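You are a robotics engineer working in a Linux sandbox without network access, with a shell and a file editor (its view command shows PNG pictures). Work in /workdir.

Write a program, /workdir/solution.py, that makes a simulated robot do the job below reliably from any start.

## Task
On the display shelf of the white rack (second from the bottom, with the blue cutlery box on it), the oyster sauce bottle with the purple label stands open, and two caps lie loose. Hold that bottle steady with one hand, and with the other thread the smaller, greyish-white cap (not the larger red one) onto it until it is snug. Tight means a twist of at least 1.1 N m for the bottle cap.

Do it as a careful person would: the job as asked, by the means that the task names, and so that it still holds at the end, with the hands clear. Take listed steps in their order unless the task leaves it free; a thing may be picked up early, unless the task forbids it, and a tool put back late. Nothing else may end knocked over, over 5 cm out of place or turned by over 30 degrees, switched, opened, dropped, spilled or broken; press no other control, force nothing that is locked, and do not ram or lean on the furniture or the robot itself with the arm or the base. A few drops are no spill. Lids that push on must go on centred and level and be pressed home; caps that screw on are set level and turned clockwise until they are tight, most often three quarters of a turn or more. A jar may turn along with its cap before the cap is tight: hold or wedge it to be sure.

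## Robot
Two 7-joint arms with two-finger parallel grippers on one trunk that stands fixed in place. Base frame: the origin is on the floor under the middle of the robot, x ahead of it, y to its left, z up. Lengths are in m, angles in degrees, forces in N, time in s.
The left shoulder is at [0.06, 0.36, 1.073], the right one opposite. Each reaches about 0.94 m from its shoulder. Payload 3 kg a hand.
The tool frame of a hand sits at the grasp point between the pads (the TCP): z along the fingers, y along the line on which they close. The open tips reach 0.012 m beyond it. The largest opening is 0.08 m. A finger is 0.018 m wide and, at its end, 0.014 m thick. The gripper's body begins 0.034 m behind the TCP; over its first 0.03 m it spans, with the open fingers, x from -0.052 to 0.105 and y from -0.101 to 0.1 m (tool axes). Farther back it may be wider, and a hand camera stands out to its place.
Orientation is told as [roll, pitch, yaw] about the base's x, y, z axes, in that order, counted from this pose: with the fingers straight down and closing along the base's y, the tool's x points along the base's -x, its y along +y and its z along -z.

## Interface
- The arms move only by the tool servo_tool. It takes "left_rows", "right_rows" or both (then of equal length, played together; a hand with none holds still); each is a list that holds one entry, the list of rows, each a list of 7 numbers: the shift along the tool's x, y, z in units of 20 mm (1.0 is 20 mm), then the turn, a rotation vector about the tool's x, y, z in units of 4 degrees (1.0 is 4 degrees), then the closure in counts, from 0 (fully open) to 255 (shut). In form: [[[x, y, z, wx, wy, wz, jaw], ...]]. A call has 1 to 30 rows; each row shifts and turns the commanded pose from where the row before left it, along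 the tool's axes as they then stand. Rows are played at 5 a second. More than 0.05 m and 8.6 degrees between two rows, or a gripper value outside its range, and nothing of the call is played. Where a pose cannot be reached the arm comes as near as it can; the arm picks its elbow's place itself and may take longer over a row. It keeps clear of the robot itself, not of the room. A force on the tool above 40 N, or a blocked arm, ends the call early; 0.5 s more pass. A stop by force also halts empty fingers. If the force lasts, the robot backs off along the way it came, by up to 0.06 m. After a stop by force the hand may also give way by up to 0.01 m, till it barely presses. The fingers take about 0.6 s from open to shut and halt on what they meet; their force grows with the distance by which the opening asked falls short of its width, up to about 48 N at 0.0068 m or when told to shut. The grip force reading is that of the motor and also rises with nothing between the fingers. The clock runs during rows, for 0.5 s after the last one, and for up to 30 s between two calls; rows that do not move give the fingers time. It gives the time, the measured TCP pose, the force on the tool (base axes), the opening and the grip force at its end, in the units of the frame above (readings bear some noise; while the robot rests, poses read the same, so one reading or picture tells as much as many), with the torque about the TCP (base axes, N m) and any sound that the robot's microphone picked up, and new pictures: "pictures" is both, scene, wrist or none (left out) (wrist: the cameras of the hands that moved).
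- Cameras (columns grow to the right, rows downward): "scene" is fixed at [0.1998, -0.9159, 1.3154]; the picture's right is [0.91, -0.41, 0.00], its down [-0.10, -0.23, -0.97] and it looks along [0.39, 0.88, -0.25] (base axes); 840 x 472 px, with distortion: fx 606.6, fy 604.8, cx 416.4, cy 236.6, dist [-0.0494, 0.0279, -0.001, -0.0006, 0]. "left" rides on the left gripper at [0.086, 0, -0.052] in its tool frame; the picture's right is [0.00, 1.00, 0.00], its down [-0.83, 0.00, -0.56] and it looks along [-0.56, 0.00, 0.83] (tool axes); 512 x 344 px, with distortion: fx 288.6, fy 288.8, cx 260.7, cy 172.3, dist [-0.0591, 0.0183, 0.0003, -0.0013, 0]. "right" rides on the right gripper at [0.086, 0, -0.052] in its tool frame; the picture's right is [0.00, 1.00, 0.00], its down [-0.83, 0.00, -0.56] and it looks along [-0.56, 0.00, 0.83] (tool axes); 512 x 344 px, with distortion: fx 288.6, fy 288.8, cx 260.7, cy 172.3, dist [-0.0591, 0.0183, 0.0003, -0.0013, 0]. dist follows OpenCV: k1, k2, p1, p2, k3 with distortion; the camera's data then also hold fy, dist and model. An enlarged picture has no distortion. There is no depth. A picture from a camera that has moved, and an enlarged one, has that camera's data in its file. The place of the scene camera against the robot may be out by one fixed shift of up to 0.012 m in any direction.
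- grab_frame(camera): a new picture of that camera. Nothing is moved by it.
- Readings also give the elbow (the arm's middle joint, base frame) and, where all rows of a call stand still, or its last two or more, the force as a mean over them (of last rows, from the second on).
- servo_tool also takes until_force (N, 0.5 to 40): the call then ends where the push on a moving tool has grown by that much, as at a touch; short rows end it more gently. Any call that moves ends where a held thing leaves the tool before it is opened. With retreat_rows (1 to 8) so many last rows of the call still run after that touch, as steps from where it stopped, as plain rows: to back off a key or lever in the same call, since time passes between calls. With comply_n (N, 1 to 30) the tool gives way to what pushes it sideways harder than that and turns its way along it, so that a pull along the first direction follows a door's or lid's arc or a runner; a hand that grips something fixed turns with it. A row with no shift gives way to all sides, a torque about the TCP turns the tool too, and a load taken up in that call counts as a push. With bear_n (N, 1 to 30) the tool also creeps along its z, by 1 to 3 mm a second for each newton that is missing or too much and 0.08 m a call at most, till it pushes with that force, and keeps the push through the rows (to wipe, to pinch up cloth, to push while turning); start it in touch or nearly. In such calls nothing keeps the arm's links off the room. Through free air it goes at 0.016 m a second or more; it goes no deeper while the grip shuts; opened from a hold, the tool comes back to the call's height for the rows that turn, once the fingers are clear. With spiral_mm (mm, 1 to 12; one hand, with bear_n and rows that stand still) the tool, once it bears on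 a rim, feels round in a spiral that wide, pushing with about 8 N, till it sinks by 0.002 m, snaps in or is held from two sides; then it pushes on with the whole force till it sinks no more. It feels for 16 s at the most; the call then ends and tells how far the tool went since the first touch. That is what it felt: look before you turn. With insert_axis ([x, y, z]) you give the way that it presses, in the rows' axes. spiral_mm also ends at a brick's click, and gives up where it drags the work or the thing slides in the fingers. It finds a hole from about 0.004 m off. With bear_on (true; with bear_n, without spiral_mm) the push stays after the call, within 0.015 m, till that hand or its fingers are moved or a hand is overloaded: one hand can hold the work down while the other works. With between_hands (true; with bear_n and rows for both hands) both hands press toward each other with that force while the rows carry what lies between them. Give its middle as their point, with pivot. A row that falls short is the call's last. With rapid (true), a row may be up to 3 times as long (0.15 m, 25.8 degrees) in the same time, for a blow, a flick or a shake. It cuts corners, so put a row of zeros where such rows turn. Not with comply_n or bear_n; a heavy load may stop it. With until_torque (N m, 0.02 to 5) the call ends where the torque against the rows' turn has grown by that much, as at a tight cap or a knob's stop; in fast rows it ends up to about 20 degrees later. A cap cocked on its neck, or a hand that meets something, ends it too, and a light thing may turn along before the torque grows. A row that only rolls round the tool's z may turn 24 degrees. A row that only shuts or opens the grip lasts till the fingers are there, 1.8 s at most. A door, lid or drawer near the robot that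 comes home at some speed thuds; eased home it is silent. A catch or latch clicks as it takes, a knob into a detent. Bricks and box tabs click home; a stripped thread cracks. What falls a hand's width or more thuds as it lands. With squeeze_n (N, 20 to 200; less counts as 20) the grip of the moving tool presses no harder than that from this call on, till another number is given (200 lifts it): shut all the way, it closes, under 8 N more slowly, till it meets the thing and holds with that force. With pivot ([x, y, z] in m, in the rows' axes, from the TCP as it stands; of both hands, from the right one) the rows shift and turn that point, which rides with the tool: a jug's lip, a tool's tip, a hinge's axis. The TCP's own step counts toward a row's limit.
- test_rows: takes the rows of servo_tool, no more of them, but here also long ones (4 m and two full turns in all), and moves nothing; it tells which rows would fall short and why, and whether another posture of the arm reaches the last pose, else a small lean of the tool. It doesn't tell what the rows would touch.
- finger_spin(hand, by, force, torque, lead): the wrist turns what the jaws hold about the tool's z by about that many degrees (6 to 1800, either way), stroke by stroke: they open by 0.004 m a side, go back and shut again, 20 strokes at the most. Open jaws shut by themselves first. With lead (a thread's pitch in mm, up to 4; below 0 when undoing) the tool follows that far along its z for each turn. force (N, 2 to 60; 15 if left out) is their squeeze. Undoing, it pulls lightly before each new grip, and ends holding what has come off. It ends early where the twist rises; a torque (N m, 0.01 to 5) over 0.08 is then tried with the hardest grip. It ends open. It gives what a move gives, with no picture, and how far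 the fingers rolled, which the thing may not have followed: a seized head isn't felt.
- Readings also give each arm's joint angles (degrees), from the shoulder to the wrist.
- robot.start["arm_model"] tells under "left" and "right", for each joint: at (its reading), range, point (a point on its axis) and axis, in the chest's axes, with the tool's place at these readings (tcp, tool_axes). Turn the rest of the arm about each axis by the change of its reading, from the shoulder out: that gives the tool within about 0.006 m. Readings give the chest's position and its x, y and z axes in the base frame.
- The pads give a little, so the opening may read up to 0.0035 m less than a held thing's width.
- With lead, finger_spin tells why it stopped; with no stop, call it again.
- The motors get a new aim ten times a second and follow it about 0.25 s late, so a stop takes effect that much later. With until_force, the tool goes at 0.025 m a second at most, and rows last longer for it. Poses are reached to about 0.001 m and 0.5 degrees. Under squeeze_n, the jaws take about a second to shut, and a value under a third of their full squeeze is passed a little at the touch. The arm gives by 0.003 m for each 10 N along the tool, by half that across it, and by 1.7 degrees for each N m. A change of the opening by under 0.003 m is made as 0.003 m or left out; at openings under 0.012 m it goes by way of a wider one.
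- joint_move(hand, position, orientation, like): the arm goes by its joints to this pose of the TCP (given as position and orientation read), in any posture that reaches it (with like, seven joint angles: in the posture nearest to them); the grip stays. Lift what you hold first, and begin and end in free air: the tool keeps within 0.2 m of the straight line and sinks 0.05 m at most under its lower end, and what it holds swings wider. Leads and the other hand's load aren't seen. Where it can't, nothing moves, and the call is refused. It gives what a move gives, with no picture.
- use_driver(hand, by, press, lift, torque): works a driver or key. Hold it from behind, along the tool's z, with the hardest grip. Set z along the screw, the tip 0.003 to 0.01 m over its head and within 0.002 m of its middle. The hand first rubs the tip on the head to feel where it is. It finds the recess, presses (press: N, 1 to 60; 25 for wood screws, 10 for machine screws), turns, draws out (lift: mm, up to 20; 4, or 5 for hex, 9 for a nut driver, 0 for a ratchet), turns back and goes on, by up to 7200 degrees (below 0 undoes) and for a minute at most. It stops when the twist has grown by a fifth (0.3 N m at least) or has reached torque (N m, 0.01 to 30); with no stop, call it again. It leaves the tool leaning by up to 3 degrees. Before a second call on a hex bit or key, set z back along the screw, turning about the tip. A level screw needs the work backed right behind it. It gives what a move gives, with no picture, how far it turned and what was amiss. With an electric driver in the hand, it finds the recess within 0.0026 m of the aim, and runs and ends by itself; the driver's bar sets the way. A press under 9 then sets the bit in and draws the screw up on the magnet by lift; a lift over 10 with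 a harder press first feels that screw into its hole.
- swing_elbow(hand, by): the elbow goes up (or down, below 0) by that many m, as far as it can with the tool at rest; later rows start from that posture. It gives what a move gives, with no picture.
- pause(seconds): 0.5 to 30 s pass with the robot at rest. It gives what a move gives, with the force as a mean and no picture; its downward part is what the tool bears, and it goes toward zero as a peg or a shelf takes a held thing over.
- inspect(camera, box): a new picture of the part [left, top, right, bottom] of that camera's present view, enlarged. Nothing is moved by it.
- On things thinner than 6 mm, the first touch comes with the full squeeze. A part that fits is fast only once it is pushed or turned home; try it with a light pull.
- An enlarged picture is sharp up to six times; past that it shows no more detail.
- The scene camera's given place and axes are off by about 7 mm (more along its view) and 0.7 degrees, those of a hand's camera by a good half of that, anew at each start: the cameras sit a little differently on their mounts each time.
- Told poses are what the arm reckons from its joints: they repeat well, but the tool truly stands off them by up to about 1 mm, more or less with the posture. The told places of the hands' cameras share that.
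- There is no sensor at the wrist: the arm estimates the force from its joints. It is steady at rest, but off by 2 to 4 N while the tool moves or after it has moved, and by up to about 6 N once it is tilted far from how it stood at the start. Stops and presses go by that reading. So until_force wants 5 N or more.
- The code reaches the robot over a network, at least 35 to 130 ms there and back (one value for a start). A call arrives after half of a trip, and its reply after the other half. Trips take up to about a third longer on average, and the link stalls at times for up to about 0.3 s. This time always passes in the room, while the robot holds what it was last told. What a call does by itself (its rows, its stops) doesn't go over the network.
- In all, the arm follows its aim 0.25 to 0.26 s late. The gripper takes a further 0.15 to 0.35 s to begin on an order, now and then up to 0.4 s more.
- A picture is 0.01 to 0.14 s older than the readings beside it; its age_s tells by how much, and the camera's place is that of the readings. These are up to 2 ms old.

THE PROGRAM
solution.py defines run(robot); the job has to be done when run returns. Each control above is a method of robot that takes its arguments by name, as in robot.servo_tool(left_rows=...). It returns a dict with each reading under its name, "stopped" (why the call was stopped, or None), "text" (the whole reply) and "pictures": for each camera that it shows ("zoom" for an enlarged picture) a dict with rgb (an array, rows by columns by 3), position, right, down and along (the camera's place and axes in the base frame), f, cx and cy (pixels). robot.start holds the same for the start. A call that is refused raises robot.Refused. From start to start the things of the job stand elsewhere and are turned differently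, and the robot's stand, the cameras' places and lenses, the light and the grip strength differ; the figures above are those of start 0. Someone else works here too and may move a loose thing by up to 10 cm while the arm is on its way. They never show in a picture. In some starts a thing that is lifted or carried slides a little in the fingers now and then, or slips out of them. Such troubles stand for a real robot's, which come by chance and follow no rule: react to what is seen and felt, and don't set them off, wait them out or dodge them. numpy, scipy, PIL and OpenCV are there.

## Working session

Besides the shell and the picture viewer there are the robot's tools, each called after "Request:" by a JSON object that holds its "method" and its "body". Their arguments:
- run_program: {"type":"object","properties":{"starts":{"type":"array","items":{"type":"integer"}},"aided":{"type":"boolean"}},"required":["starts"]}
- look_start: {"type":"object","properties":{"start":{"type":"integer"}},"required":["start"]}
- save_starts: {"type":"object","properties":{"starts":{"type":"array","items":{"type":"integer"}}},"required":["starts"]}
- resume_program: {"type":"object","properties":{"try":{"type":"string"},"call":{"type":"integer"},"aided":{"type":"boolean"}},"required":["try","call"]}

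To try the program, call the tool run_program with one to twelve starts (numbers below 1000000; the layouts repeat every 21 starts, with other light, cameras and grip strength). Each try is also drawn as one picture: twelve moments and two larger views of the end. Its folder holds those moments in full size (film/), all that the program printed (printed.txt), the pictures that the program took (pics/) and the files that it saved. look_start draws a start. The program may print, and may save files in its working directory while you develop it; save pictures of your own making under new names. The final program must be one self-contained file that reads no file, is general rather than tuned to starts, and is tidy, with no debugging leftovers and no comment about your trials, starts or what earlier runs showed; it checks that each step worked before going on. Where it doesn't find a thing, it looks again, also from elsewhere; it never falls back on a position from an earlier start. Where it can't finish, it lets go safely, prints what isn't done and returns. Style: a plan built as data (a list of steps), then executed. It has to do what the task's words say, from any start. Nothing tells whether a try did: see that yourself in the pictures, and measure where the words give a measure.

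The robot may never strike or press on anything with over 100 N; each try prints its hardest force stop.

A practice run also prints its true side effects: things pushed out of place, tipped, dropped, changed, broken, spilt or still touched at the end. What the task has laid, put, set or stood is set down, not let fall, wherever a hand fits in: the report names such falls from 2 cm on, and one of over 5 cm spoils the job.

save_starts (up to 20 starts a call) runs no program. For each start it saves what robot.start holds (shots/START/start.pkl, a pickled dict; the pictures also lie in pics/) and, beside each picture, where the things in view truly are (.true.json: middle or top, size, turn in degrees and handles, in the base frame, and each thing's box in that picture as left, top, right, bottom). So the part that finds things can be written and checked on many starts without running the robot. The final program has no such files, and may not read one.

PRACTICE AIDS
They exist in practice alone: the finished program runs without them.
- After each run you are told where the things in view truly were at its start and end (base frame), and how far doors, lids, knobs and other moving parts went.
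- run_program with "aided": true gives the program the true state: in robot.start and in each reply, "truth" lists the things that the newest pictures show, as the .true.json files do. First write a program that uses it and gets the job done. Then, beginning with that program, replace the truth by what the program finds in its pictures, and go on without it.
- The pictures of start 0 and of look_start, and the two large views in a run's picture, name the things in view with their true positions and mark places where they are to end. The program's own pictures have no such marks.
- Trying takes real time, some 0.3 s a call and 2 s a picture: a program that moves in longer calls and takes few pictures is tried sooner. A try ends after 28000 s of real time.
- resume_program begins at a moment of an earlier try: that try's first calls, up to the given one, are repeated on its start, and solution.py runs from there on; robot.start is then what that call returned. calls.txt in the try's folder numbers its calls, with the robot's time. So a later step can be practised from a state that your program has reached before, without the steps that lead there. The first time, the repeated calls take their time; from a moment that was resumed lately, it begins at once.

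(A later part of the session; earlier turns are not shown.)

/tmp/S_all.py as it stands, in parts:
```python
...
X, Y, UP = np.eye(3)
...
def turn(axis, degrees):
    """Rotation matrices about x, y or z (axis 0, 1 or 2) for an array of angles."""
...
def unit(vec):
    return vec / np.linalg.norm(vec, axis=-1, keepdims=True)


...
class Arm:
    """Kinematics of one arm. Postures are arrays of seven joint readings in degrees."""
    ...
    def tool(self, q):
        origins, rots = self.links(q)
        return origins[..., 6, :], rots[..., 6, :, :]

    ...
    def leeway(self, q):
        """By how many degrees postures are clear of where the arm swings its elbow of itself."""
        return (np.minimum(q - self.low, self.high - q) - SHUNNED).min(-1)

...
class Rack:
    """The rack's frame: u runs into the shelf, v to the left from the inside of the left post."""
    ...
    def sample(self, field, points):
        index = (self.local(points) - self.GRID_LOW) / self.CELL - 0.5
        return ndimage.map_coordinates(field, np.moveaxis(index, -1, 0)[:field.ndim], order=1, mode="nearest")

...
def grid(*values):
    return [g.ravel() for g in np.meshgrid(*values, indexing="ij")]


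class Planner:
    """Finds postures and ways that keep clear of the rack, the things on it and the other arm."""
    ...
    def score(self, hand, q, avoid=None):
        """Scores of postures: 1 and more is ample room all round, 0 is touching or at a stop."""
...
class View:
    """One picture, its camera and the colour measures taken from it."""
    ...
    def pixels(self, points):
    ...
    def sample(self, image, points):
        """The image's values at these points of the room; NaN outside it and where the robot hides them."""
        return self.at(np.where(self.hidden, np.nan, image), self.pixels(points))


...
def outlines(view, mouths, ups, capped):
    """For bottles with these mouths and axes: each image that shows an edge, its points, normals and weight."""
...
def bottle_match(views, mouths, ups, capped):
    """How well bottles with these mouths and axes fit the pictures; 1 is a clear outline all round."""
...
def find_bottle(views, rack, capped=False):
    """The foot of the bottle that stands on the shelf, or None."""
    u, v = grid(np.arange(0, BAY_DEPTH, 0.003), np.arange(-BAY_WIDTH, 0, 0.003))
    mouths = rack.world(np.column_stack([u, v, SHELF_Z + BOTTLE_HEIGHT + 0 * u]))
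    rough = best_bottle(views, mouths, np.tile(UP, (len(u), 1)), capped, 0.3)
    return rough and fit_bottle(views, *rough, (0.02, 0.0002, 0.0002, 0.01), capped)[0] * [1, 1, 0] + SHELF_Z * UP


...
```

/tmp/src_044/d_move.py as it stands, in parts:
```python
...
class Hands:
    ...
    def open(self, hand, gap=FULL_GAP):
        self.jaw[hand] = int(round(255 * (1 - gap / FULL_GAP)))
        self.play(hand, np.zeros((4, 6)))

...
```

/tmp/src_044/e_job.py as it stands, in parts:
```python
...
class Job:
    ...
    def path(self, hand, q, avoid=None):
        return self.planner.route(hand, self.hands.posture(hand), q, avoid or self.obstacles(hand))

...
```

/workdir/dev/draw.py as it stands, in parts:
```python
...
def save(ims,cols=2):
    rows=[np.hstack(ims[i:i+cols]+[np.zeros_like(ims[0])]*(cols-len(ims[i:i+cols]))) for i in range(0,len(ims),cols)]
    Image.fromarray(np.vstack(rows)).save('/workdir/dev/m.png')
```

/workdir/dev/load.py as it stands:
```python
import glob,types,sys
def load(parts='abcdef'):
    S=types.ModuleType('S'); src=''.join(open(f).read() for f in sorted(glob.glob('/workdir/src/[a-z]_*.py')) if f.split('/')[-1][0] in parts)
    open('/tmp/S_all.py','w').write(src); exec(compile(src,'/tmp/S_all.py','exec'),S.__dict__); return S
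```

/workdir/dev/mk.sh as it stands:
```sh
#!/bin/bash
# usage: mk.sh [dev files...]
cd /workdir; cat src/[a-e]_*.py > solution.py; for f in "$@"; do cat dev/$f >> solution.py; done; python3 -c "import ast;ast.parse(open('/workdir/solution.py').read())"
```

View /workdir/runs/048_start183/film.png

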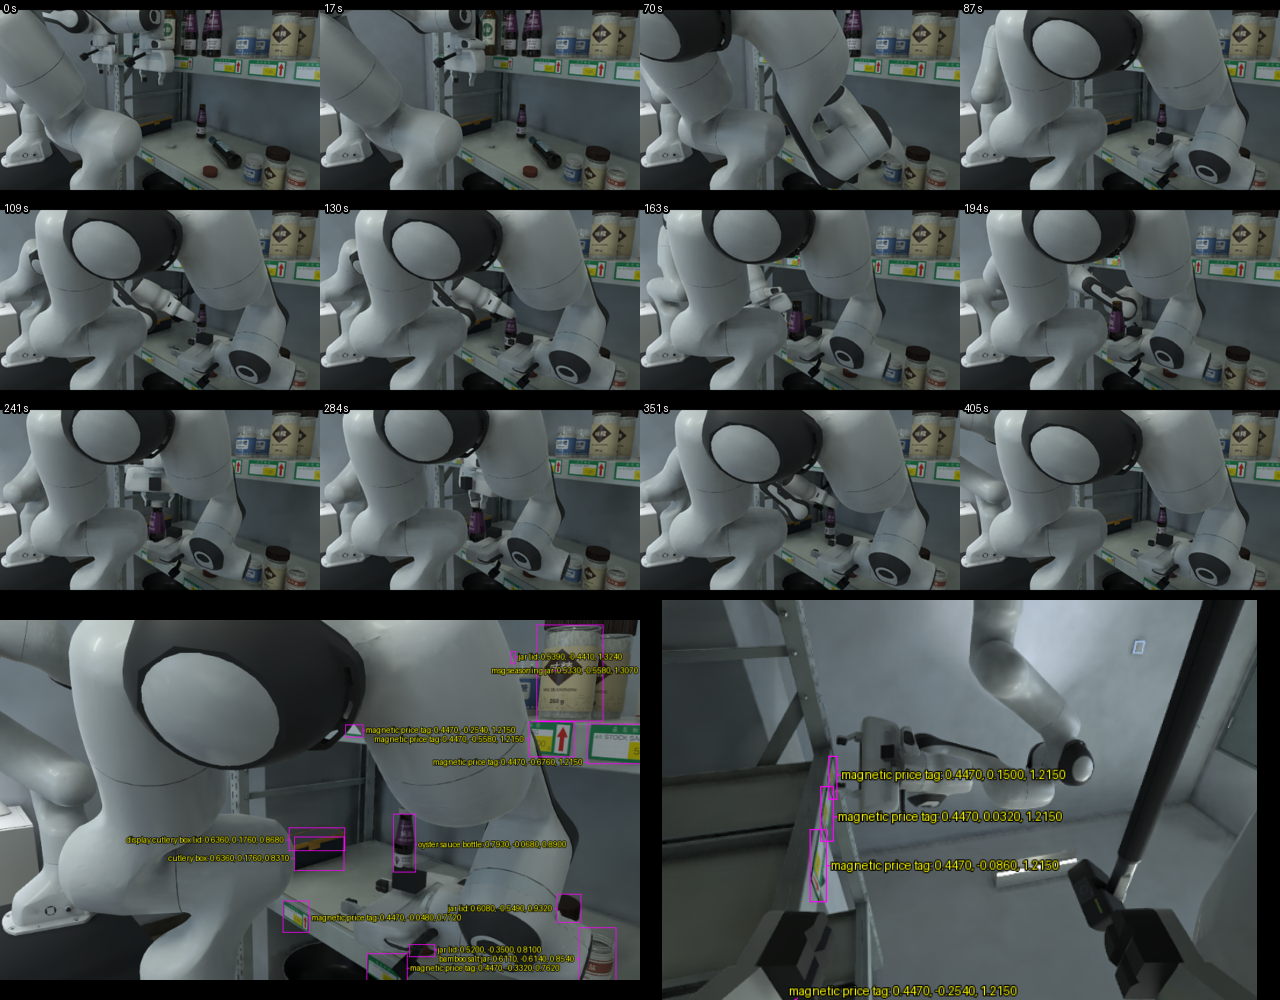

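```bash
cd /workdir && sed -n 232,247p runs/048_start183/calls.txt | tr '\n' ';'; cd dev; python3 - <<'E'
from PIL import Image
R='/workdir/runs/048_start183/pics/'
W=Image.new('RGB',(1536,688))
for i,f in enumerate(['273','285','288','291','296']): W.paste(Image.open(R+f+'_left.png'),((i%3)*512,(i//3)*344))
W.save('m.png')
E
sed -n 160,262p ../src/b_plan.py
```

```text
232 357.1 s servo_tool;233 359.3 s servo_tool;234 360.6 s servo_tool;235 362.4 s servo_tool;236 364.2 s servo_tool;237 365.8 s servo_tool;238 365.9 s grab_frame;239 369.3 s servo_tool;240 371.5 s servo_tool;241 373.5 s servo_tool;242 375.2 s joint_move;243 376.7 s joint_move;244 378.1 s joint_move;245 379.6 s joint_move;246 381.0 s joint_move;247 382.4 s joint_move;        """Follows small steps from postures q; gives the postures on the way and the way's score."""
        trail, sure = self.arms[hand].follow(q, rows)
        scores = np.minimum(self.score(hand, trail[..., 1:, :], avoid), 1.5)
        haste = np.abs(np.diff(trail, axis=-2)).max((-1, -2))
        worst = np.minimum.reduce([scores.min(-1), (24 - haste) / 12, sure])
        return trail, np.minimum(worst, 1) + 0.1 * scores.mean(-1)

    def run(self, hand, q, poses, avoid=None):
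        return self.play(hand, q, sweep(poses), avoid)

    def rehearse(self, hand, postures, ways, avoid=None):
        """The scores of ways with any numbers of poses, each begun a little off its posture to either side.

        With the upper arm upright, the first and third joints stand in for each other and may be far off.
        """
        rows = [sweep(poses) for poses in ways]
        rows = zip(*[steps + steps[-1:] * (max(map(len, rows)) - len(steps)) for steps in rows])
        rows = [[np.array(part) for part in zip(*row)] for row in rows]
        postures = np.array(postures)
        off = np.interp(np.abs(postures[:, 1:2]), (2, 6), (40, POSTURE_DOUBT)) * self.arms[hand].self_motion(postures)
        return self.play(hand, np.array([postures - off, postures + off]), rows, avoid)[1].min(0)

    def reversible(self, hand, ways, avoid=None):
        """Those of the ways that the arm can also go backward, with the worse of the two scores."""
        if ways:
            back = self.rehearse(hand, [w.trail[-1] for w in ways], [w.poses[::-1] for w in ways], avoid)
            for way, score in zip(ways, back):
                way.score = min(way.score, score)
        return sorted((way for way in ways if way.score > LEAST), key=lambda way: -way.score)

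    def elbow_swing(self, hand, q, poses, avoid):
        """How far to raise the elbow before the tool goes on from the first of the poses, and that way's score."""
        arm = self.arms[hand]
        swings, motion = np.array([0, -6, 6, -12, 12, -20, 20]), arm.self_motion(q)
        rise = np.diff(arm.links([q, q + motion])[0][:, 2, 2])[0]
        swings = swings[(swings == 0) | (np.abs(swings * rise) > 0.005)]
        scores = self.run(hand, q + swings[:, None] * motion, poses[:1] + poses, avoid)[1]
        best = (np.minimum(scores, 0.4) - 0.005 * np.abs(swings)).argmax()
        return swings[best] * rise, scores[best]

    def options(self, hand, pose, count, avoid=None, spacing=10.0, each=2):
        """The best postures for a row of poses, and the number of the pose of each."""
        q, which = self.arms[hand].postures(*pose, spacing)
        front = np.abs(q[:, 0]) < 115
        q, which = q[front], which[front]
        if len(q):
            keep = best_few(np.minimum(self.score(hand, q, avoid), 1.2) - 0.0005 * np.abs(q[:, 2]), count, which, each)
            q, which = q[keep], which[keep]
        return q, which

    def station(self, hand, q, spot, dip, avoid):
        """A short route from posture q to a good one for looking into the bay from about this spot, or None."""
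        back, aside, lean = grid([0, 0.04, 0.08], [0, -0.04, 0.04, -0.08, 0.08, -0.14, 0.14], [0, -6, 6])
        places = spot + np.column_stack([-back, aside, 0 * back]) @ self.rack.axes.T
        axes = aimed(self.rack.yaw - 25 * (places @ self.rack.axes[:, 1]), dip + lean) @ turn(2, 180)
        options, which = self.arms[hand].postures(places, axes)
        if not len(options):
            return None
        scores = self.score(hand, options, avoid)
        cost = (2 * back + 2 * np.abs(aside) + 0.01 * np.abs(lean))[which] + 0.0015 * np.abs(options - q).sum(-1)
        cost += 0.002 * np.abs(options[:, 2]) + 0.03 * np.maximum(-self.arms[hand].leeway(options), 0)
        merit = np.where(scores > 0.6, 3 + np.minimum(scores, 1) - cost, 0)
        routes = (self.route(hand, q, options[i], avoid, winding=False) for i in best_few(merit, 8, which))
        return next((route for route in routes if route), None)

    def extend(self, hand, ways, feet, yaws, count, to_go=0.0):
        """Adds one leg to each way of carrying the bottle and keeps the best."""
        starts = np.array([w.poses[-1][0] for w in ways]), np.array([w.poses[-1][1] for w in ways])
        ends = neck_pose(feet, yaws, np.array([w.dip for w in ways]))
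        trail, scores = self.run(hand, [w.trail[-1] for w in ways], [starts, ends])
        passed = np.array([w.foot for w in ways])[:, None]
        passed = passed + (feet[:, None] - passed) * np.linspace(0, 1, 16)[1:, None]
        gone = np.linalg.norm((passed - ways[0].home)[..., :2], axis=-1)
        cramped = max(0, 0.02 - self.rack.sample(self.rack.passage, ways[0].home[None])[0])
        room = self.rack.sample(self.rack.passage, passed) + cramped * np.maximum(0, 1 - gone / 0.08)
        room = np.where(self.rack.local(passed)[..., 0] < OVER_EDGE, 1, room)
        scores = np.minimum.reduce([scores, room.min(-1) / 0.025, [w.score for w in ways]])
        rank = 2 + np.minimum(scores, 0.9) + 0.15 * np.minimum(self.score(hand, trail[:, -1]), 1.5) - 1.5 * to_go
        keep = best_few(np.where(scores > LEAST, rank, 0), count, [w.kind for w in ways])
        return self.reversible(hand, [SimpleNamespace(**{
            **vars(ways[i]), "score": scores[i], "foot": feet[i], "yaw": yaws[i],
            "poses": ways[i].poses + [(ends[0][i], ends[1][i])],
            "trail": np.concatenate([ways[i].trail, trail[i, 1:]])}) for i in keep])

    def exits(self, hand, foot):
        """Ways to take the standing bottle by its neck and bring it upright over the shelf's edge."""
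        arm, rack, rng = self.arms[hand], self.rack, self.rng
        yaw, dip = grid(bearing(foot - arm.shoulder) + np.arange(-36, 61, 6) * arm.mirror, [0, 10, 20, 30, 40])
        pose = neck_pose(foot, yaw, dip)
        q, which = self.options(hand, pose, 260, spacing=6.0)
        ways = [SimpleNamespace(score=1.2, home=foot, foot=foot, yaw=yaw[n], dip=dip[n], kind=i,
                                poses=[(pose[0][n], pose[1][n])], trail=q[i][None]) for i, n in enumerate(which)]
        for back in (0, 0.045):
            if ways:
                yaws = np.array([w.yaw for w in ways])
                ways = self.extend(hand, ways, foot + LIFT * UP - back * heading_of(yaws), yaws, 200)
        to_go = rack.way_out()
        out = []
        for _ in range(10):
            out += [w for w in ways if rack.local(w.foot)[0] < OVER_EDGE]
            ways = [w for w in ways if rack.local(w.foot)[0] >= OVER_EDGE]
            if not ways:
                break
```

View /workdir/dev/m.png

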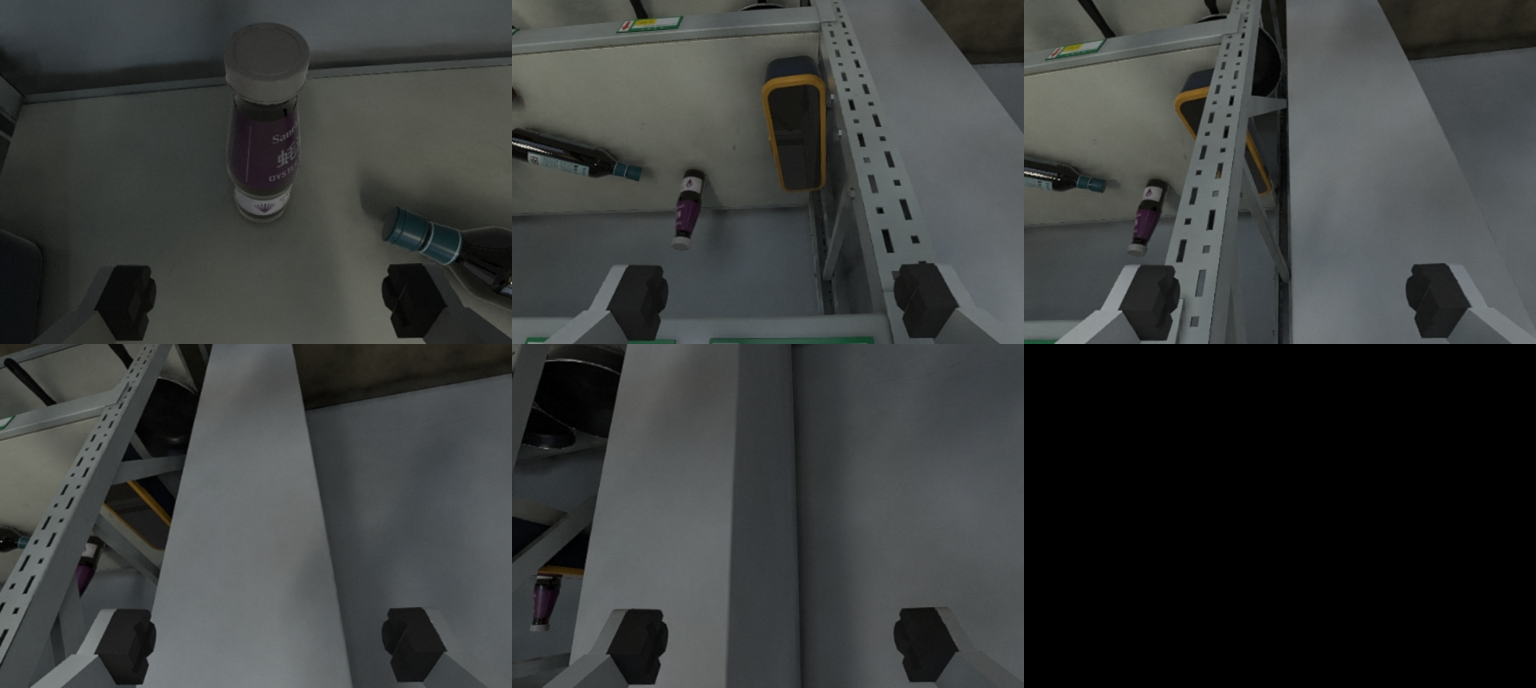

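```bash
cd /workdir && dev/mk.sh trace.py
```

```text
(no output)
```

Request:
{"method": "run_program", "body": {"starts": [183], "aided": true}}

```text
start 183: the program ran to its end; ended at 566 s after 385 calls; force stops 0; side effects: none; picture: runs/049_start183/film.png
truly, at the start (base frame, m): oyster sauce bottle middle [0.792, -0.066, 0.89], turned -53.0 degrees; magnetic price tag middle [0.447, -0.254, 1.215], turned -90.0 degrees; magnetic price tag middle [0.447, 0.15, 1.215], turned -90.0 degrees; magnetic price tag middle [0.447, 0.032, 1.215], turned -90.0 degrees; oyster sauce bottle middle [0.536, -0.208, 1.326], turned -100.0 degrees; rice vinegar bottle middle [0.534, -0.09, 1.357], turned -77.0 degrees; oyster sauce bottle middle [0.533, -0.321, 1.326], turned -89.0 degrees; light soy sauce bottle middle [0.535, 0.146, 1.357], turned -77.0 degrees; magnetic price tag middle [0.447, -0.44, 1.215], turned -90.0 degrees; bottle cap middle [0.536, -0.208, 1.413], turned -100.0 degrees; oyster sauce bottle middle [0.645, -0.204, 1.326], turned -90.0 degrees; sugar jar middle [0.539, -0.441, 1.283], turned -88.0 degrees; rice vinegar bottle middle [0.642, -0.089, 1.357], turned -87.0 degrees; jar lid middle [0.539, -0.441, 1.324], turned -88.0 degrees; bottle cap middle [0.645, -0.204, 1.413], turned -90.0 degrees; magnetic price tag middle [0.447, -0.558, 1.215], turned -90.0 degrees
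truly, at the end (base frame, m): oyster sauce bottle middle [0.791, -0.068, 0.89], turned -54.0 degrees; magnetic price tag middle [0.447, -0.048, 0.772], turned -90.0 degrees; magnetic price tag middle [0.447, -0.332, 0.762], turned -90.0 degrees; jar lid middle [0.52, -0.35, 0.81], turned -90.0 degrees; magnetic price tag middle [0.447, -0.254, 1.215], turned -90.0 degrees; magnetic price tag middle [0.447, -0.086, 1.215], turned -90.0 degrees; light soy sauce bottle middle [0.683, -0.284, 0.831], turned 150.0 degrees; magnetic price tag middle [0.447, 0.032, 1.215], turned -90.0 degrees; jar lid middle [0.6, -0.476, 0.888], turned -92.0 degrees; magnetic price tag middle [0.447, -0.44, 1.215], turned -90.0 degrees; sugar jar middle [0.6, -0.476, 0.847], turned -92.0 degrees; bottle cap middle [0.739, -0.186, 0.831], turned 150.0 degrees; display cutlery box lid middle [0.636, 0.176, 0.868], turned to -0.0 degrees (shut 0.0, open 110.0); oyster sauce bottle middle [0.536, -0.208, 1.326], turned -100.0 degrees; cutlery box middle [0.636, 0.176, 0.831], turned -85.0 degrees; oyster sauce bottle middle [0.533, -0.321, 1.326], turned -89.0 degrees
truly, parts that move: display cutlery box lid turns from 0 (shut) to 110 (open) degrees: -0 at the start, -0 to -0 on the way, -0 at the end; display carton flap turns from 0 (shut) to 170 (open) degrees: -0 at the start, -0 to -0 on the way, -0 at the end
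The cap took a twist of 1.32 N m.
The cap is tight and the bottle stands in its place.
```

```bash
cd /workdir && ls -a runs/048_start183; grep -nE "TROUBLE|team|rack |find_bottle" runs/049_start183/log.txt | cut -c1-150; cat > dev/exp15.py <<'E'

def run(robot):
    s=robot.start
    print({k:s[k] for k in s if k.startswith(('left_p','left_o','left_j','left_c','right_j','clock','stopped'))})
    print(s['text'][:300])
E
dev/mk.sh exp15.py
```

```text
.
..
calls.txt
film
film.png
pics
printed.txt
solution.py
39:   find_bottle [ 0.7963 -0.07    0.8   ]
41:   rack -0.25 [0.448  0.2125 0.    ] foot [ 0.7963 -0.07    0.8   ] cap [ 0.5687 -0.073   0.8   ]
70:   team left 0.47 [ 0.3  -0.3   0.92] carry 0.47 dip 30 legs 8 entry 0.49 hold 0.97
85:   find_bottle None
88:   find_bottle None
91:   find_bottle [ 0.7937 -0.0674  0.8   ]
94:   find_bottle [ 0.7918 -0.0673  0.8   ]
97:   find_bottle [ 0.7918 -0.0684  0.8   ]
100:   find_bottle None
466:   find_bottle None
523:   find_bottle [ 0.7887 -0.0693  0.8   ]
```

Request:
{"method": "resume_program", "body": {"try": "048_start183", "call": 264}}

```text
start 183: the program ran to its end; ended at 401 s after 0 calls; force stops 0; side effects: none; picture: runs/050_start183/film.png
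truly, at the start (base frame, m): oyster sauce bottle middle [0.792, -0.066, 0.89], turned -53.0 degrees; magnetic price tag middle [0.447, -0.254, 1.215], turned -90.0 degrees; magnetic price tag middle [0.447, 0.15, 1.215], turned -90.0 degrees; magnetic price tag middle [0.447, 0.032, 1.215], turned -90.0 degrees; oyster sauce bottle middle [0.536, -0.208, 1.326], turned -100.0 degrees; rice vinegar bottle middle [0.534, -0.09, 1.357], turned -77.0 degrees; oyster sauce bottle middle [0.533, -0.321, 1.326], turned -89.0 degrees; light soy sauce bottle middle [0.535, 0.146, 1.357], turned -77.0 degrees; magnetic price tag middle [0.447, -0.44, 1.215], turned -90.0 degrees; bottle cap middle [0.536, -0.208, 1.413], turned -100.0 degrees; oyster sauce bottle middle [0.645, -0.204, 1.326], turned -90.0 degrees; sugar jar middle [0.539, -0.441, 1.283], turned -88.0 degrees; rice vinegar bottle middle [0.642, -0.089, 1.357], turned -87.0 degrees; jar lid middle [0.539, -0.441, 1.324], turned -88.0 degrees; bottle cap middle [0.645, -0.204, 1.413], turned -90.0 degrees; magnetic price tag middle [0.447, -0.558, 1.215], turned -90.0 degrees
truly, at the end (base frame, m): oyster sauce bottle middle [0.793, -0.068, 0.89], turned -56.0 degrees; bottle cap middle [0.535, 0.146, 1.47], turned -77.0 degrees; magnetic price tag middle [0.447, -0.332, 0.762], turned -90.0 degrees; jar lid middle [0.52, -0.35, 0.81], turned -90.0 degrees; magnetic price tag middle [0.447, 0.15, 1.215], turned -90.0 degrees; magnetic price tag middle [0.447, -0.254, 1.215], turned -90.0 degrees; magnetic price tag middle [0.447, -0.558, 1.215], turned -90.0 degrees; jar lid middle [0.608, -0.549, 0.932], turned -104.0 degrees; magnetic price tag middle [0.447, 0.032, 1.215], turned -90.0 degrees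; bamboo salt jar middle [0.611, -0.614, 0.854], turned -104.0 degrees; magnetic price tag middle [0.447, -0.676, 1.215], turned -90.0 degrees; light soy sauce bottle middle [0.683, -0.284, 0.831], turned 150.0 degrees; msg seasoning jar middle [0.533, -0.558, 1.307], turned -85.0 degrees; magnetic price tag middle [0.447, -0.086, 1.215], turned -90.0 degrees; jar lid middle [0.539, -0.441, 1.324], turned -88.0 degrees; magnetic price tag middle [0.447, -0.048, 0.772], turned -90.0 degrees
truly, parts that move: display cutlery box lid turns from 0 (shut) to 110 (open) degrees: -0 at the start, -0 to -0 on the way, -0 at the end
{'stopped': None, 'clock': 400.7, 'left_position': [0.341, 0.247, 1.4662], 'left_orientation': [-101.9, 1.7, 79.3], 'left_contact_force': [-3.8, 5.2, -3.0], 'left_joint angles': [1.8, -67.6, -1.8, 144.3, -99.1, -9.5, -168.8], 'right_joint angles': [61.5, -38.0, -106.0, 146.8, 22.2, 93.4, -138.9]}
clock: 400.7
left_position: [0.341, 0.247, 1.4662]
left_orientation: [-101.9, 1.7, 79.3]
left_contact_force: [-3.8, 5.2, -3.0]
left_torque: [0.13, -0.17, -0.07]
left_finger_gap: 0.08
left_grip_force: 0.1
left_joint angles: [1.8, -67.6, -1.8, 144.3, -99.1, -9.5, -168.8]
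left_elbow: [-0.2011, 0.3709,
```

Request:
{"method": "resume_program", "body": {"try": "048_start183", "call": 265}}

```text
start 183: the program ran to its end; ended at 402 s after 0 calls; force stops 1, the hardest at 40 N; side effects: stock tag soy is still touched; picture: runs/051_start183/film.png
truly, at the start (base frame, m): oyster sauce bottle middle [0.792, -0.066, 0.89], turned -53.0 degrees; magnetic price tag middle [0.447, -0.254, 1.215], turned -90.0 degrees; magnetic price tag middle [0.447, 0.15, 1.215], turned -90.0 degrees; magnetic price tag middle [0.447, 0.032, 1.215], turned -90.0 degrees; oyster sauce bottle middle [0.536, -0.208, 1.326], turned -100.0 degrees; rice vinegar bottle middle [0.534, -0.09, 1.357], turned -77.0 degrees; oyster sauce bottle middle [0.533, -0.321, 1.326], turned -89.0 degrees; light soy sauce bottle middle [0.535, 0.146, 1.357], turned -77.0 degrees; magnetic price tag middle [0.447, -0.44, 1.215], turned -90.0 degrees; bottle cap middle [0.536, -0.208, 1.413], turned -100.0 degrees; oyster sauce bottle middle [0.645, -0.204, 1.326], turned -90.0 degrees; sugar jar middle [0.539, -0.441, 1.283], turned -88.0 degrees; rice vinegar bottle middle [0.642, -0.089, 1.357], turned -87.0 degrees; jar lid middle [0.539, -0.441, 1.324], turned -88.0 degrees; bottle cap middle [0.645, -0.204, 1.413], turned -90.0 degrees; magnetic price tag middle [0.447, -0.558, 1.215], turned -90.0 degrees
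truly, at the end (base frame, m): oyster sauce bottle middle [0.793, -0.068, 0.89], turned -56.0 degrees; magnetic price tag middle [0.447, 0.15, 1.215], turned -90.0 degrees; magnetic price tag middle [0.447, 0.032, 1.215], turned -90.0 degrees; magnetic price tag middle [0.447, -0.086, 1.215], turned -90.0 degrees; magnetic price tag middle [0.447, -0.332, 0.762], turned -90.0 degrees; jar lid middle [0.52, -0.35, 0.81], turned -90.0 degrees; magnetic price tag middle [0.447, -0.254, 1.215], turned -90.0 degrees; magnetic price tag middle [0.447, -0.558, 1.215], turned -90.0 degrees; jar lid middle [0.608, -0.549, 0.932], turned -104.0 degrees; bamboo salt jar middle [0.611, -0.614, 0.854], turned -104.0 degrees; magnetic price tag middle [0.447, -0.676, 1.215], turned -90.0 degrees; display cutlery box lid middle [0.636, 0.176, 0.868], turned to -0.0 degrees (shut 0.0, open 110.0); msg seasoning jar middle [0.533, -0.558, 1.307], turned -85.0 degrees; jar lid middle [0.539, -0.441, 1.324], turned -88.0 degrees; magnetic price tag middle [0.447, -0.048, 0.772], turned -90.0 degrees; cutlery box middle [0.636, 0.176, 0.831], turned -85.0 degrees
truly, parts that move: display cutlery box lid turns from 0 (shut) to 110 (open) degrees: -0 at the start, -0 to -0 on the way, -0 at the end
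{'stopped': 'stopped (left hand): the force on the tool passed its limit at 40 N (the readings are from after the stop); the commanded pose is now the measured one', 'clock': 402.3, 'left_position': [0.4264, 0.1681, 1.1987], 'left_orientation': [-67.0, -39.1, 66.2], 'left_contact_force': [-7.8, 6.4, -2.2], 'left_joint angles': [-5.7, -50.0, 21.6, 152.0, -120.5, -5.8, -175.2], 'right_joint angles': [61.5, -38.1, -105.9, 146.9, 22.2, 93.3, -138.9], 'stopped (left hand)': 'the force on the tool passed its limit at 40 N (the readings are from after the stop); the commanded pose is now the measured one'}
clock: 402.3
left_position: [0.4264, 0.1681, 1.1987]
left_orientation: [-67.0, -39.1, 66.2]
left_contact_force: [-7.8, 6.4, -2.2]
left_torque: [-0.21, -0.37, -0.01]
left_finger_gap: 0.0798
left_grip_force: 0.1
left_joint angles: [-5.7, -50.0, 21.6, 152.0, -120.5, -5.8, -175.2]
left_elbow: [-0.1291,
```

```bash
cd /workdir/dev && cat > t51.py <<'E'
import pickle,numpy as np
from load import load
S=load('abc'); np.set_printoptions(suppress=True,linewidth=200,precision=3)
st=pickle.load(open('/workdir/shots/15/start.pkl','rb'))
arms={h:S.Arm(h,st) for h in S.OTHER}; A=arms['left']; print(A.low,A.high)
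rack=S.Rack(-.25,.448,.2125); P=S.Planner(arms,rack)
a=np.array([1.8,-67.6,-1.8,144.3,-99.1,-9.5,-168.8]); b=np.array([-5.7,-50.0,21.6,152.0,-120.5,-5.8,-175.2])
for t in np.arange(0,1.6,.125):
    q=a+(b-a)*t; print(t,A.tool(q)[0],P.score('left',q).round(2),A.leeway(q).round(1))
E
python3 t51.py; grep -n "qdev [0-9][0-9]" ../runs/04[249]*/log.txt | sed -E 's/gap.*q7/ q7/; s/ b .*//' | cut -c9-220 | tail -30
```

```text
[-164.  -99. -164.    6. -164.  -33. -209.] [164.  99. 164. 174. 164. 179. 119.]
0.0 [0.341 0.246 1.467] 1.71 6.3
0.125 [0.36  0.229 1.436] 1.75 6.8
0.25 [0.376 0.215 1.404] 1.79 7.2
0.375 [0.39  0.202 1.37 ] 1.74 7.7
0.5 [0.402 0.192 1.336] 1.5 8.2
0.625 [0.412 0.184 1.302] 1.21 7.7
0.75 [0.419 0.177 1.267] 0.98 6.7
0.875 [0.424 0.172 1.233] 0.82 5.8
1.0 [0.427 0.169 1.199] 0.72 4.8
1.125 [0.427 0.167 1.165] 0.69 3.8
1.25 [0.425 0.166 1.133] 0.83 2.9
1.375 [0.421 0.166 1.101] 1.17 1.9
1.5 [0.415 0.167 1.071] 1.15 1.0
042_start162/log.txt:606:489 t721 joint r [ 0.1837 -0.5895  1.4647]  q7 1 sc 3.68 qdev 24 like [ 13. -69. -60. 128.  71. 106.   5.] got [ -3. -45. -60. 127.  86. 130.   1.]
042_start162/log.txt:622:505 t741 joint r [ 0.346  -0.518   0.9305]  q7 54 sc 1.01 qdev 11 like [  30.  -37.  -96.  157. -146.  -14.   65.] got [  30.  -35.  -97.  159. -137.  -14.   54.]
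044_start148/log.txt:52: 47 t57 joint r [ 0.4437 -0.2342  0.9026]  q7 -76 sc 1.32 qdev 17 like [ 73.   1. -35. 154.  99. -14. -72.] got [ 56.   2. -18. 153. 102. -14. -76.]
044_start148/log.txt:57: 52 t64 joint r [ 0.4347 -0.2738  0.8838]  q7 -83 sc 1.34 qdev 12 like [ 58.   1. -28. 154. 110.  -8. -86.] got [ 70.   1. -40. 155. 108.  -8. -83.]
044_start149/log.txt:48: 38 t69 joint r [ 0.0807 -0.6959  0.9072]  q7 40 sc 0.42 qdev 15 like [ -20.  -43. -106.  156. -144.  -10.   26.] got [ -19.  -44. -103.  154. -156.  -11.   40.]
044_start150/log.txt:13:  8 t10 joint l [0.6223 0.3812 1.0453]  q7 -56 sc 1.21 qdev 10 like [ -9.  -3.   4. 132.  42.  35. -57.] got [  1.  -3.  -6. 132.  41.  35. -56.]
044_start150/log.txt:14:  9 t11 joint l [0.6371 0.398  1.0215]  q7 -84 sc 1.06 qdev 14 like [-13.   1.   8. 133.  69.  27. -83.] got [  1.   1.  -7. 133.  69.  28. -84.]
044_start150/log.txt:33: 28 t33 joint r [ 0.6317 -0.4163  1.0103]  q7 -118 sc 1.39 qdev 10
044_start151/log.txt:20: 15 t19 joint l [0.5174 0.3562 0.9091]  q7 -114 sc 1.28 qdev 18 like [  20.    2.  -11.  146.  116.    4. -113.] got [   2.    2.    7.  146.  117.    3. -114.]
044_start151/log.txt:41: 36 t44 joint r [ 0.5175 -0.3574  0.9089]  q7 -113 sc 1.28 qdev 18 like [  20.    2.  -11.  146.  116.    4. -113.] got [   2.    2.    7.  146.  116.    3. -113.]
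044_start151/log.txt:134:106 t178 joint r [ 0.4973 -0.0817  0.9621]  q7 -1 sc 2.31 qdev 12 like [ 43.   3.  -7. 134. -24.  42.  -2.] got [ 31.   3.   5. 134. -25.  42.  -1.]
044_start151/log.txt:326:236 t353 joint r [ 0.3229 -0.0446  0.9942]  q7 -105 sc 2.17 qdev 18 like [  42.    1.   11.  127.   -7.   83. -105.] got [  60.    1.   -7.  127.   -7.   83. -105.]
044_start151/log.txt:327:237 t355 joint r [ 0.2875 -0.1     0.9821]  q7 -78 sc 2.62 qdev 26 like [ 34.  -2.  21. 134. -10.  89. -78.] got [ 60.  -2.  -5. 134. -11.  89. -78.]
044_start152/log.txt:42: 37 t42 joint r [ 0.5489 -0.1218  0.9298]  q7 -86 sc 1.53 qdev 11 like [ 83.  24. -42. 127. 116. -11. -75.] got [ 82.  24. -42. 125. 126. -12. -86.]
044_start154/log.txt:13:  8 t10 joint l [0.6189 0.3733 1.0446]  q7 -57 sc 1.20 qdev 10
044_start154/log.txt:14:  9 t12 joint l [0.6341 0.3902 1.0213]  q7 -84 sc 1.05 qdev 14 like [-12.   0.   7. 134.  69.  28. -83.] got [  2.   0.  -7. 134.  69.  28. -84.]
044_start155/log.txt:18: 13 t16 joint l [0.4996 0.3668 0.9016]  q7 -100 sc 1.70 qdev 19 like [  18.    0.  -10.  151.  102.    4. -100.] got [  -1.    0.    9.  151.  102.    4. -100.]
044_start155/log.txt:41: 36 t41 joint r [ 0.5205 -0.3584  0.9097]  q7 -113 sc 1.26 qdev 17 like [  23.    2.  -14.  146.  115.    4. -113.] got [   6.    2.    3.  145.  116.    3. -113.]
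044_start155/log.txt:335:245 t357 joint l [ 0.4442 -0.0538  1.0791]  q7 13 sc 2.19 qdev 12 like [ 56.   2. -10. 116.   7.  61.  13.] got [ 68.   2. -22. 116.   8.  61.  13.]
044_start155/log.txt:336:246 t359 joint l [ 0.4405 -0.04    1.0802]  q7 -14 sc 1.88 qdev 17 like [ 49.  -1.  -5. 119.   8.  59. -14.] got [ 66.  -1. -22. 119.   7.  60. -14.]
044_start155/log.txt:432:337 t488 joint r [ 0.5105 -0.3339  0.9027]  q7 -134 sc 1.77 qdev 20 like [  19.    2.  -10.  145.  137.    7. -132.] got [  -1.    2.   10.  145.  138.    6. -134.]
044_start156/log.txt:188:153 t243 joint r [ 0.4678 -0.1505  0.9817]  q7 -32 sc 2.21 qdev 26 like [ 14.   0.  12. 130.   3.  66. -32.] got [ 40.   0. -14. 130.   4.  66. -32.]
049_start183/log.txt:18: 13 t17 joint l [0.3478 0.52   0.9303]  q7 55 sc 1.03 qdev 10 like [  31.  -37.  -96.  157. -146.  -14.   65.] got [  30.  -36.  -97.  159. -138.  -14.   55.]
049_start183/log.txt:21: 16 t20 joint l [0.3479 0.4699 0.9294]  q7 68 sc 0.56 qdev 17 like [  24.  -31.  -77.  162. -151.  -10.   85.] got [  22.  -30.  -80.  164. -138.  -10.   68.]
049_start183/log.txt:65: 55 t98 joint l [ 0.359  -0.0841  1.2443]  q7 -64 sc 0.77 qdev 10 like [ 39. -24.   7. 144. -49. -10. -73.] got [ 38. -23.   6. 142. -59. -10. -64.]
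049_start183/log.txt:150:104 t163 joint l [ 0.3089 -0.1812  1.0568]  q7 -123 sc 1.02 qdev 10 like [   5.    6.   51.  140.  -40.  -17. -127.] got [  15.    5.   41.  139.  -44.  -18. -123.]
049_start183/log.txt:418:291 t427 joint l [ 0.3764 -0.1389  1.0455]  q7 -18 sc 0.80 qdev 14 like [ 25.  -1.  32. 134. -21.  17. -18.] got [ 39.  -1.  18. 134. -22.  17. -18.]
049_start183/log.txt:419:292 t429 joint l [ 0.3634 -0.1571  1.0439]  q7 -49 sc 1.24 qdev 20 like [ 18.   1.  39. 136. -24.   9. -48.] got [ 39.   1.  19. 136. -23.   9. -49.]
049_start183/log.txt:490:353 t522 joint l [0.3501 0.4788 0.9303]  q7 -184 sc 0.72 qdev 11 like [  31.  -38.  -61.  161.  147.  -11. -195.] got [  31.  -39.  -58.  162.  139.  -12. -184.]
049_start183/log.txt:507:370 t546 joint r [ 0.3458 -0.5113  0.9299]  q7 54 sc 0.90 qdev 10 like [  29.  -38.  -94.  159. -146.  -12.   65.] got [  28.  -36.  -96.  160. -137.  -13.   54.]
```

```bash
cd /workdir/dev && ls ../runs/049_start183/pics | grep png | tr '\n' ' '; cat > t52.py <<'E'
import pickle,numpy as np,sys
from load import load; from ov import pic
from PIL import Image
S=load('abc'); np.set_printoptions(suppress=True,linewidth=200,precision=2)
d=pickle.load(open('/workdir/runs/049_start183/survey1.pkl','rb')); rack=S.Rack(-.25,.448,.2125)
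W=Image.new('RGB',(1536,344*2))
for k,(f,foot,capped) in enumerate([('048_start183/pics/273_left',[.793,-.068,.8],True),(sys.argv[1],[.792,-.066,.8],False)]):
    p=pic('/workdir/runs/'+f+'.png'); v=S.View(p,d['shifts']['left']); foot=np.array(foot)
    g=np.column_stack(S.grid(np.arange(-.012,.013,.003),np.arange(-.012,.013,.003),[.181]))+foot
    m=S.bottle_match([v],g,np.tile(S.UP,(len(g),1)),capped); b=g[m.argmax()][None]; print(f,m.max(),b)
    print(' collar',v.sample(v.purple,b-.042*S.UP+.018*S.unit((v.place-b)*[1,1,0])))
    reach=.002+.008*np.linalg.norm(v.place-b)
    for image,points,normals,_ in S.outlines(v,b,S.UP[None],capped): print('  ',(v.sample(image,points-reach*normals)-v.sample(image,points+reach*normals))[0])
    c=v.pixels(b-.06*S.UP+.022*S.unit((v.place-b)*[1,1,0]))[0].astype(int); print(p['rgb'][c[1]-5:c[1]+5,c[0]-25:c[0]-15].mean((0,1)),p['rgb'][c[1]-5:c[1]+5,c[0]-85:c[0]-65].mean((0,1)))
    for j,im in enumerate([p['rgb']*2.,v.purple*255,v.glassy*255]): W.paste(Image.fromarray(np.clip(im,0,255).astype(np.uint8)).convert('RGB'),(512*j,344*k))
W.save('m.png')
E
sed -n 83,101p ../runs/049_start183/log.txt | grep -E "grab|find" | cut -c1-70
```

```text
000_left.png 000_right.png 000_scene.png 003_left.png 006_left.png 008_left.png 017_left.png 020_left.png 022_right.png 025_right.png 027_right.png 037_right.png 039_right.png 082_left.png 085_left.png 087_left.png 089_left.png 091_left.png 093_left.png 136_left.png 168_left.png 170_left.png 172_left.png 174_left.png 189_left.png 191_left.png 193_left.png 195_left.png 307_left.png 309_left.png 311_left.png 314_left.png 318_left.png 320_left.png 322_left.png 324_left.png 366_left.png 380_left.png 382_left.png 385_left.png 390_left.png 396_left.png 405_right.png 407_right.png 414_right.png 427_right.png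 429_right.png  68 t113 grab_ l [ 0.5648 -0.2452  0.9868] gap 0.0800/0.0800 g0 F [-3.
   find_bottle None
 70 t114 grab_ l [ 0.5966 -0.2031  0.9826] gap 0.0800/0.0800 g0 F [-3.
   find_bottle None
 72 t115 grab_ l [ 0.6281 -0.1575  0.9785] gap 0.0800/0.0800 g0 F [-3.
   find_bottle [ 0.7937 -0.0674  0.8   ]
 74 t117 grab_ l [ 0.6622 -0.1129  0.9755] gap 0.0800/0.0800 g0 F [-2.
   find_bottle [ 0.7918 -0.0673  0.8   ]
 76 t118 grab_ l [ 0.6931 -0.0691  0.9721] gap 0.0800/0.0800 g0 F [-3.
   find_bottle [ 0.7918 -0.0684  0.8   ]
 78 t119 grab_ l [ 0.7432 -0.0704  0.9714] gap 0.0800/0.0800 g0 F [-3.
   find_bottle None
```

```bash
cd /workdir/dev && python3 t52.py 049_start183/pics/093_left
```

```text
048_start183/pics/273_left 0.2369511971106896 [[ 0.79 -0.07  0.98]]
 collar [0.55]
   [0.   0.05 0.   0.38 0.   1.   0.   0.21 0.   1.   0.   1.   0.   0.26 0.   0.   0.   0.  ]
   [ 0.    0.    0.    0.33  0.66  0.95  1.    0.46 -0.01  0.01  0.46  0.94  0.72  0.57  0.51  0.38  0.    0.  ]
   [ 0.43  0.49  0.47  0.31 -0.17 -0.3  -0.32 -0.28 -0.26 -0.26 -0.16 -0.21 -0.09 -0.02  0.02 -0.03 -0.09  0.08 -0.05  0.41 -0.13  0.34  0.38  0.61  0.75  0.78  0.82  0.74  0.24]
[33.62 27.12 32.97] [53.8  57.66 55.34]
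049_start183/pics/093_left 0.34868134771074566 [[ 0.79 -0.07  0.98]]
 collar [0.06]
   [0. 0. 0. 0. 0. 0. 0. 0. 0. 0. 0. 0. 0. 0. 0. 0. 0. 0.]
   [0.   0.   0.   0.   0.   0.   0.   0.   0.   0.   0.06 0.05 0.05 0.05 0.05 0.06 0.04 0.  ]
   [1.14 1.17 1.13 1.14 1.12 1.11 0.94 0.72 0.64 0.87 1.06 1.09 1.1  1.11 1.1  1.08 1.09 1.12 1.11 1.12]
[46.43 41.26 45.29] [60.37 63.59 59.29]
```

View /workdir/dev/m.png

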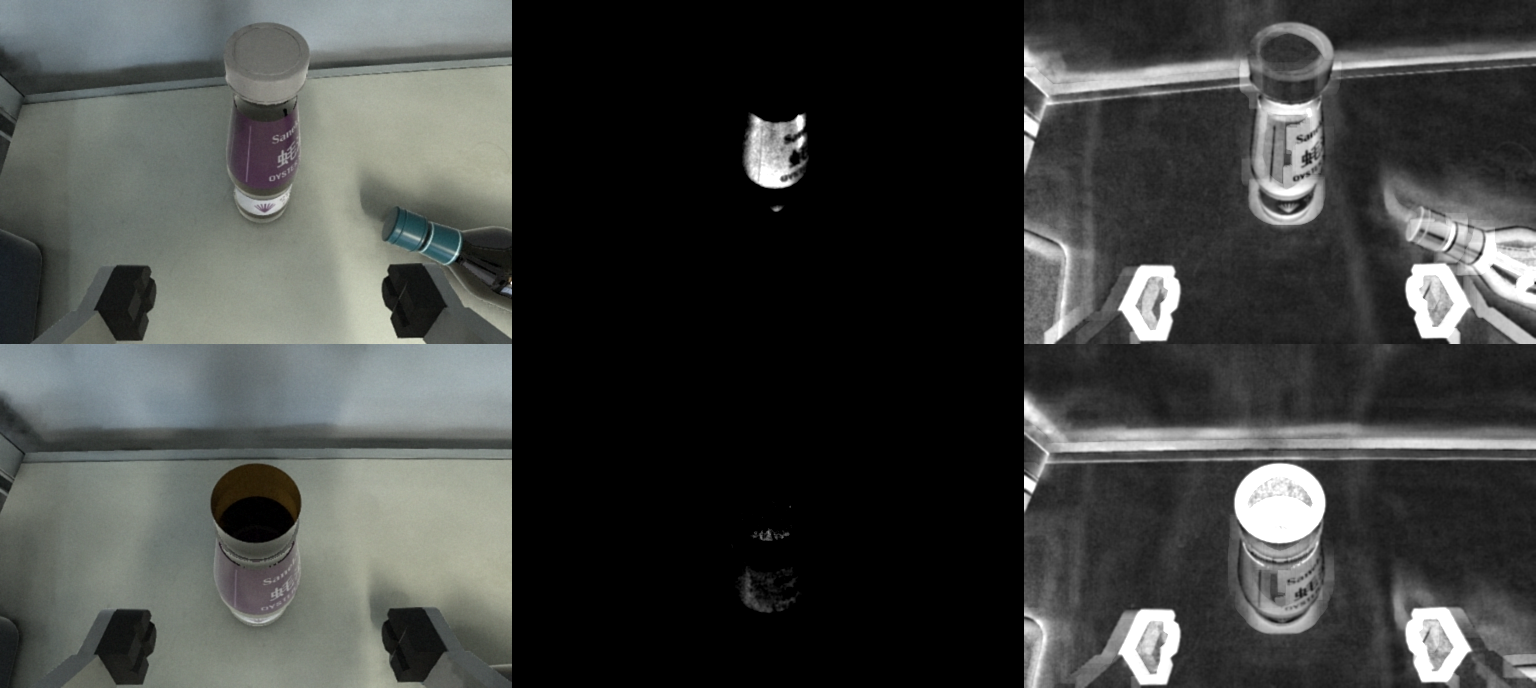

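```bash
cd /workdir/dev && cat > t53.py <<'E'
import pickle,numpy as np,glob,os,re,sys
from load import load; from ov import pic
S=load('abc'); np.set_printoptions(suppress=True,linewidth=200,precision=2)
rows=[]
for R in sorted(glob.glob('/workdir/runs/0[234]*_start*/')):
    pk=sorted(glob.glob(R+'survey*.pkl'))
    if not os.path.exists(R+'log.txt') or not pk: continue
    d=pickle.load(open(pk[-1],'rb'))
    if 'shifts' not in d: continue
    L=open(R+'log.txt').read().split('\n'); names=[f for f in sorted(os.listdir(R+'pics')) if f.endswith('.png') and not f.startswith('000')]
    if sum('grab_' in l for l in L)!=len(names): continue
    o=d['origin']@S.turn(2,d['yaw']); k=-1; step=''
    for l in L:
        if l.startswith('=='): step=l
        if 'grab_' in l:
            k+=1
            m=re.search(r'grab_ . \[(.*?)\].* b \((\[.*?\])',l)
            if m and any(s in step for s in('reach for','bring the bottle','stand the bottle')):
                b=np.array(eval(m[2])); tcp=np.array(m[1].split(),float)
                if abs(b[2]-.89)<.002: rows.append((R+'pics/'+names[k],d['shifts'][names[k][4:-4]],(d['yaw'],o[0],o[1]),b*[1,1,0]+[0,0,.8],'stand' in step,np.linalg.norm((tcp-b)[:2])))
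pickle.dump(rows,open('/tmp/near.pkl','wb')); print(len(rows),sum(r[4] for r in rows))
E
python3 t53.py; cat > t54.py <<'E'
import pickle,numpy as np,sys
from load import load; from ov import pic
S=load('abc'); np.set_printoptions(suppress=True,linewidth=200,precision=2)
out=[]
for f,shift,rk,foot,capped,dist in pickle.load(open('/tmp/near.pkl','rb')):
    if dist>.16: continue
    v=S.View(pic(f),shift); r=S.find_bottle([v],S.Rack(*rk),capped)
    g=np.column_stack(S.grid(np.arange(-.009,.01,.003),np.arange(-.009,.01,.003),[.181]))+foot
    m=S.bottle_match([v],g,np.tile(S.UP,(len(g),1)),capped).max()
    out.append((capped,dist,m,np.nan if r is None else np.linalg.norm(r-foot)*1000,f[14:]))
pickle.dump(out,open(sys.argv[1],'wb'))
for c in (0,1):
    o=[x for x in out if x[0]==c]; e=np.array([x[3] for x in o]); print('capped',c,len(o),'none',np.isnan(e).sum(),'err',np.nanpercentile(e,[50,90,100]),'match',np.sort([x[2] for x in o])[:10])
    print([(x[4],round(float(x[1]),2),round(float(x[2]),2),round(float(x[3]),1)) for x in o if not x[3]<6])
E
time python3 t54.py /tmp/near_a.pkl
```

```text
327 49
capped 0 169 none 3 err [1.85 2.91 5.5 ] match [0.31 0.31 0.31 0.32 0.33 0.34 0.35 0.35 0.36 0.36]
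[('030_start78/pics/090_left.png', 0.05, 0.34, nan), ('044_start155/pics/085_left.png', 0.06, 0.31, nan), ('049_start183/pics/093_left.png', 0.05, 0.35, nan)]
capped 1 49 none 6 err [2.18 4.62 5.66] match [0.2  0.21 0.27 0.28 0.28 0.29 0.31 0.32 0.33 0.35]
[('020_start46/pics/787_right.png', 0.1, 0.28, nan), ('030_start78/pics/370_left.png', 0.11, 0.21, nan), ('042_start161/pics/497_right.png', 0.1, 0.28, nan), ('042_start162/pics/498_left.png', 0.11, 0.29, nan), ('044_start155/pics/322_left.png', 0.1, 0.27, nan), ('049_start183/pics/366_left.png', 0.1, 0.2, nan)]
real	0m19.136s
user	0m32.079s
sys	0m0.576s
```

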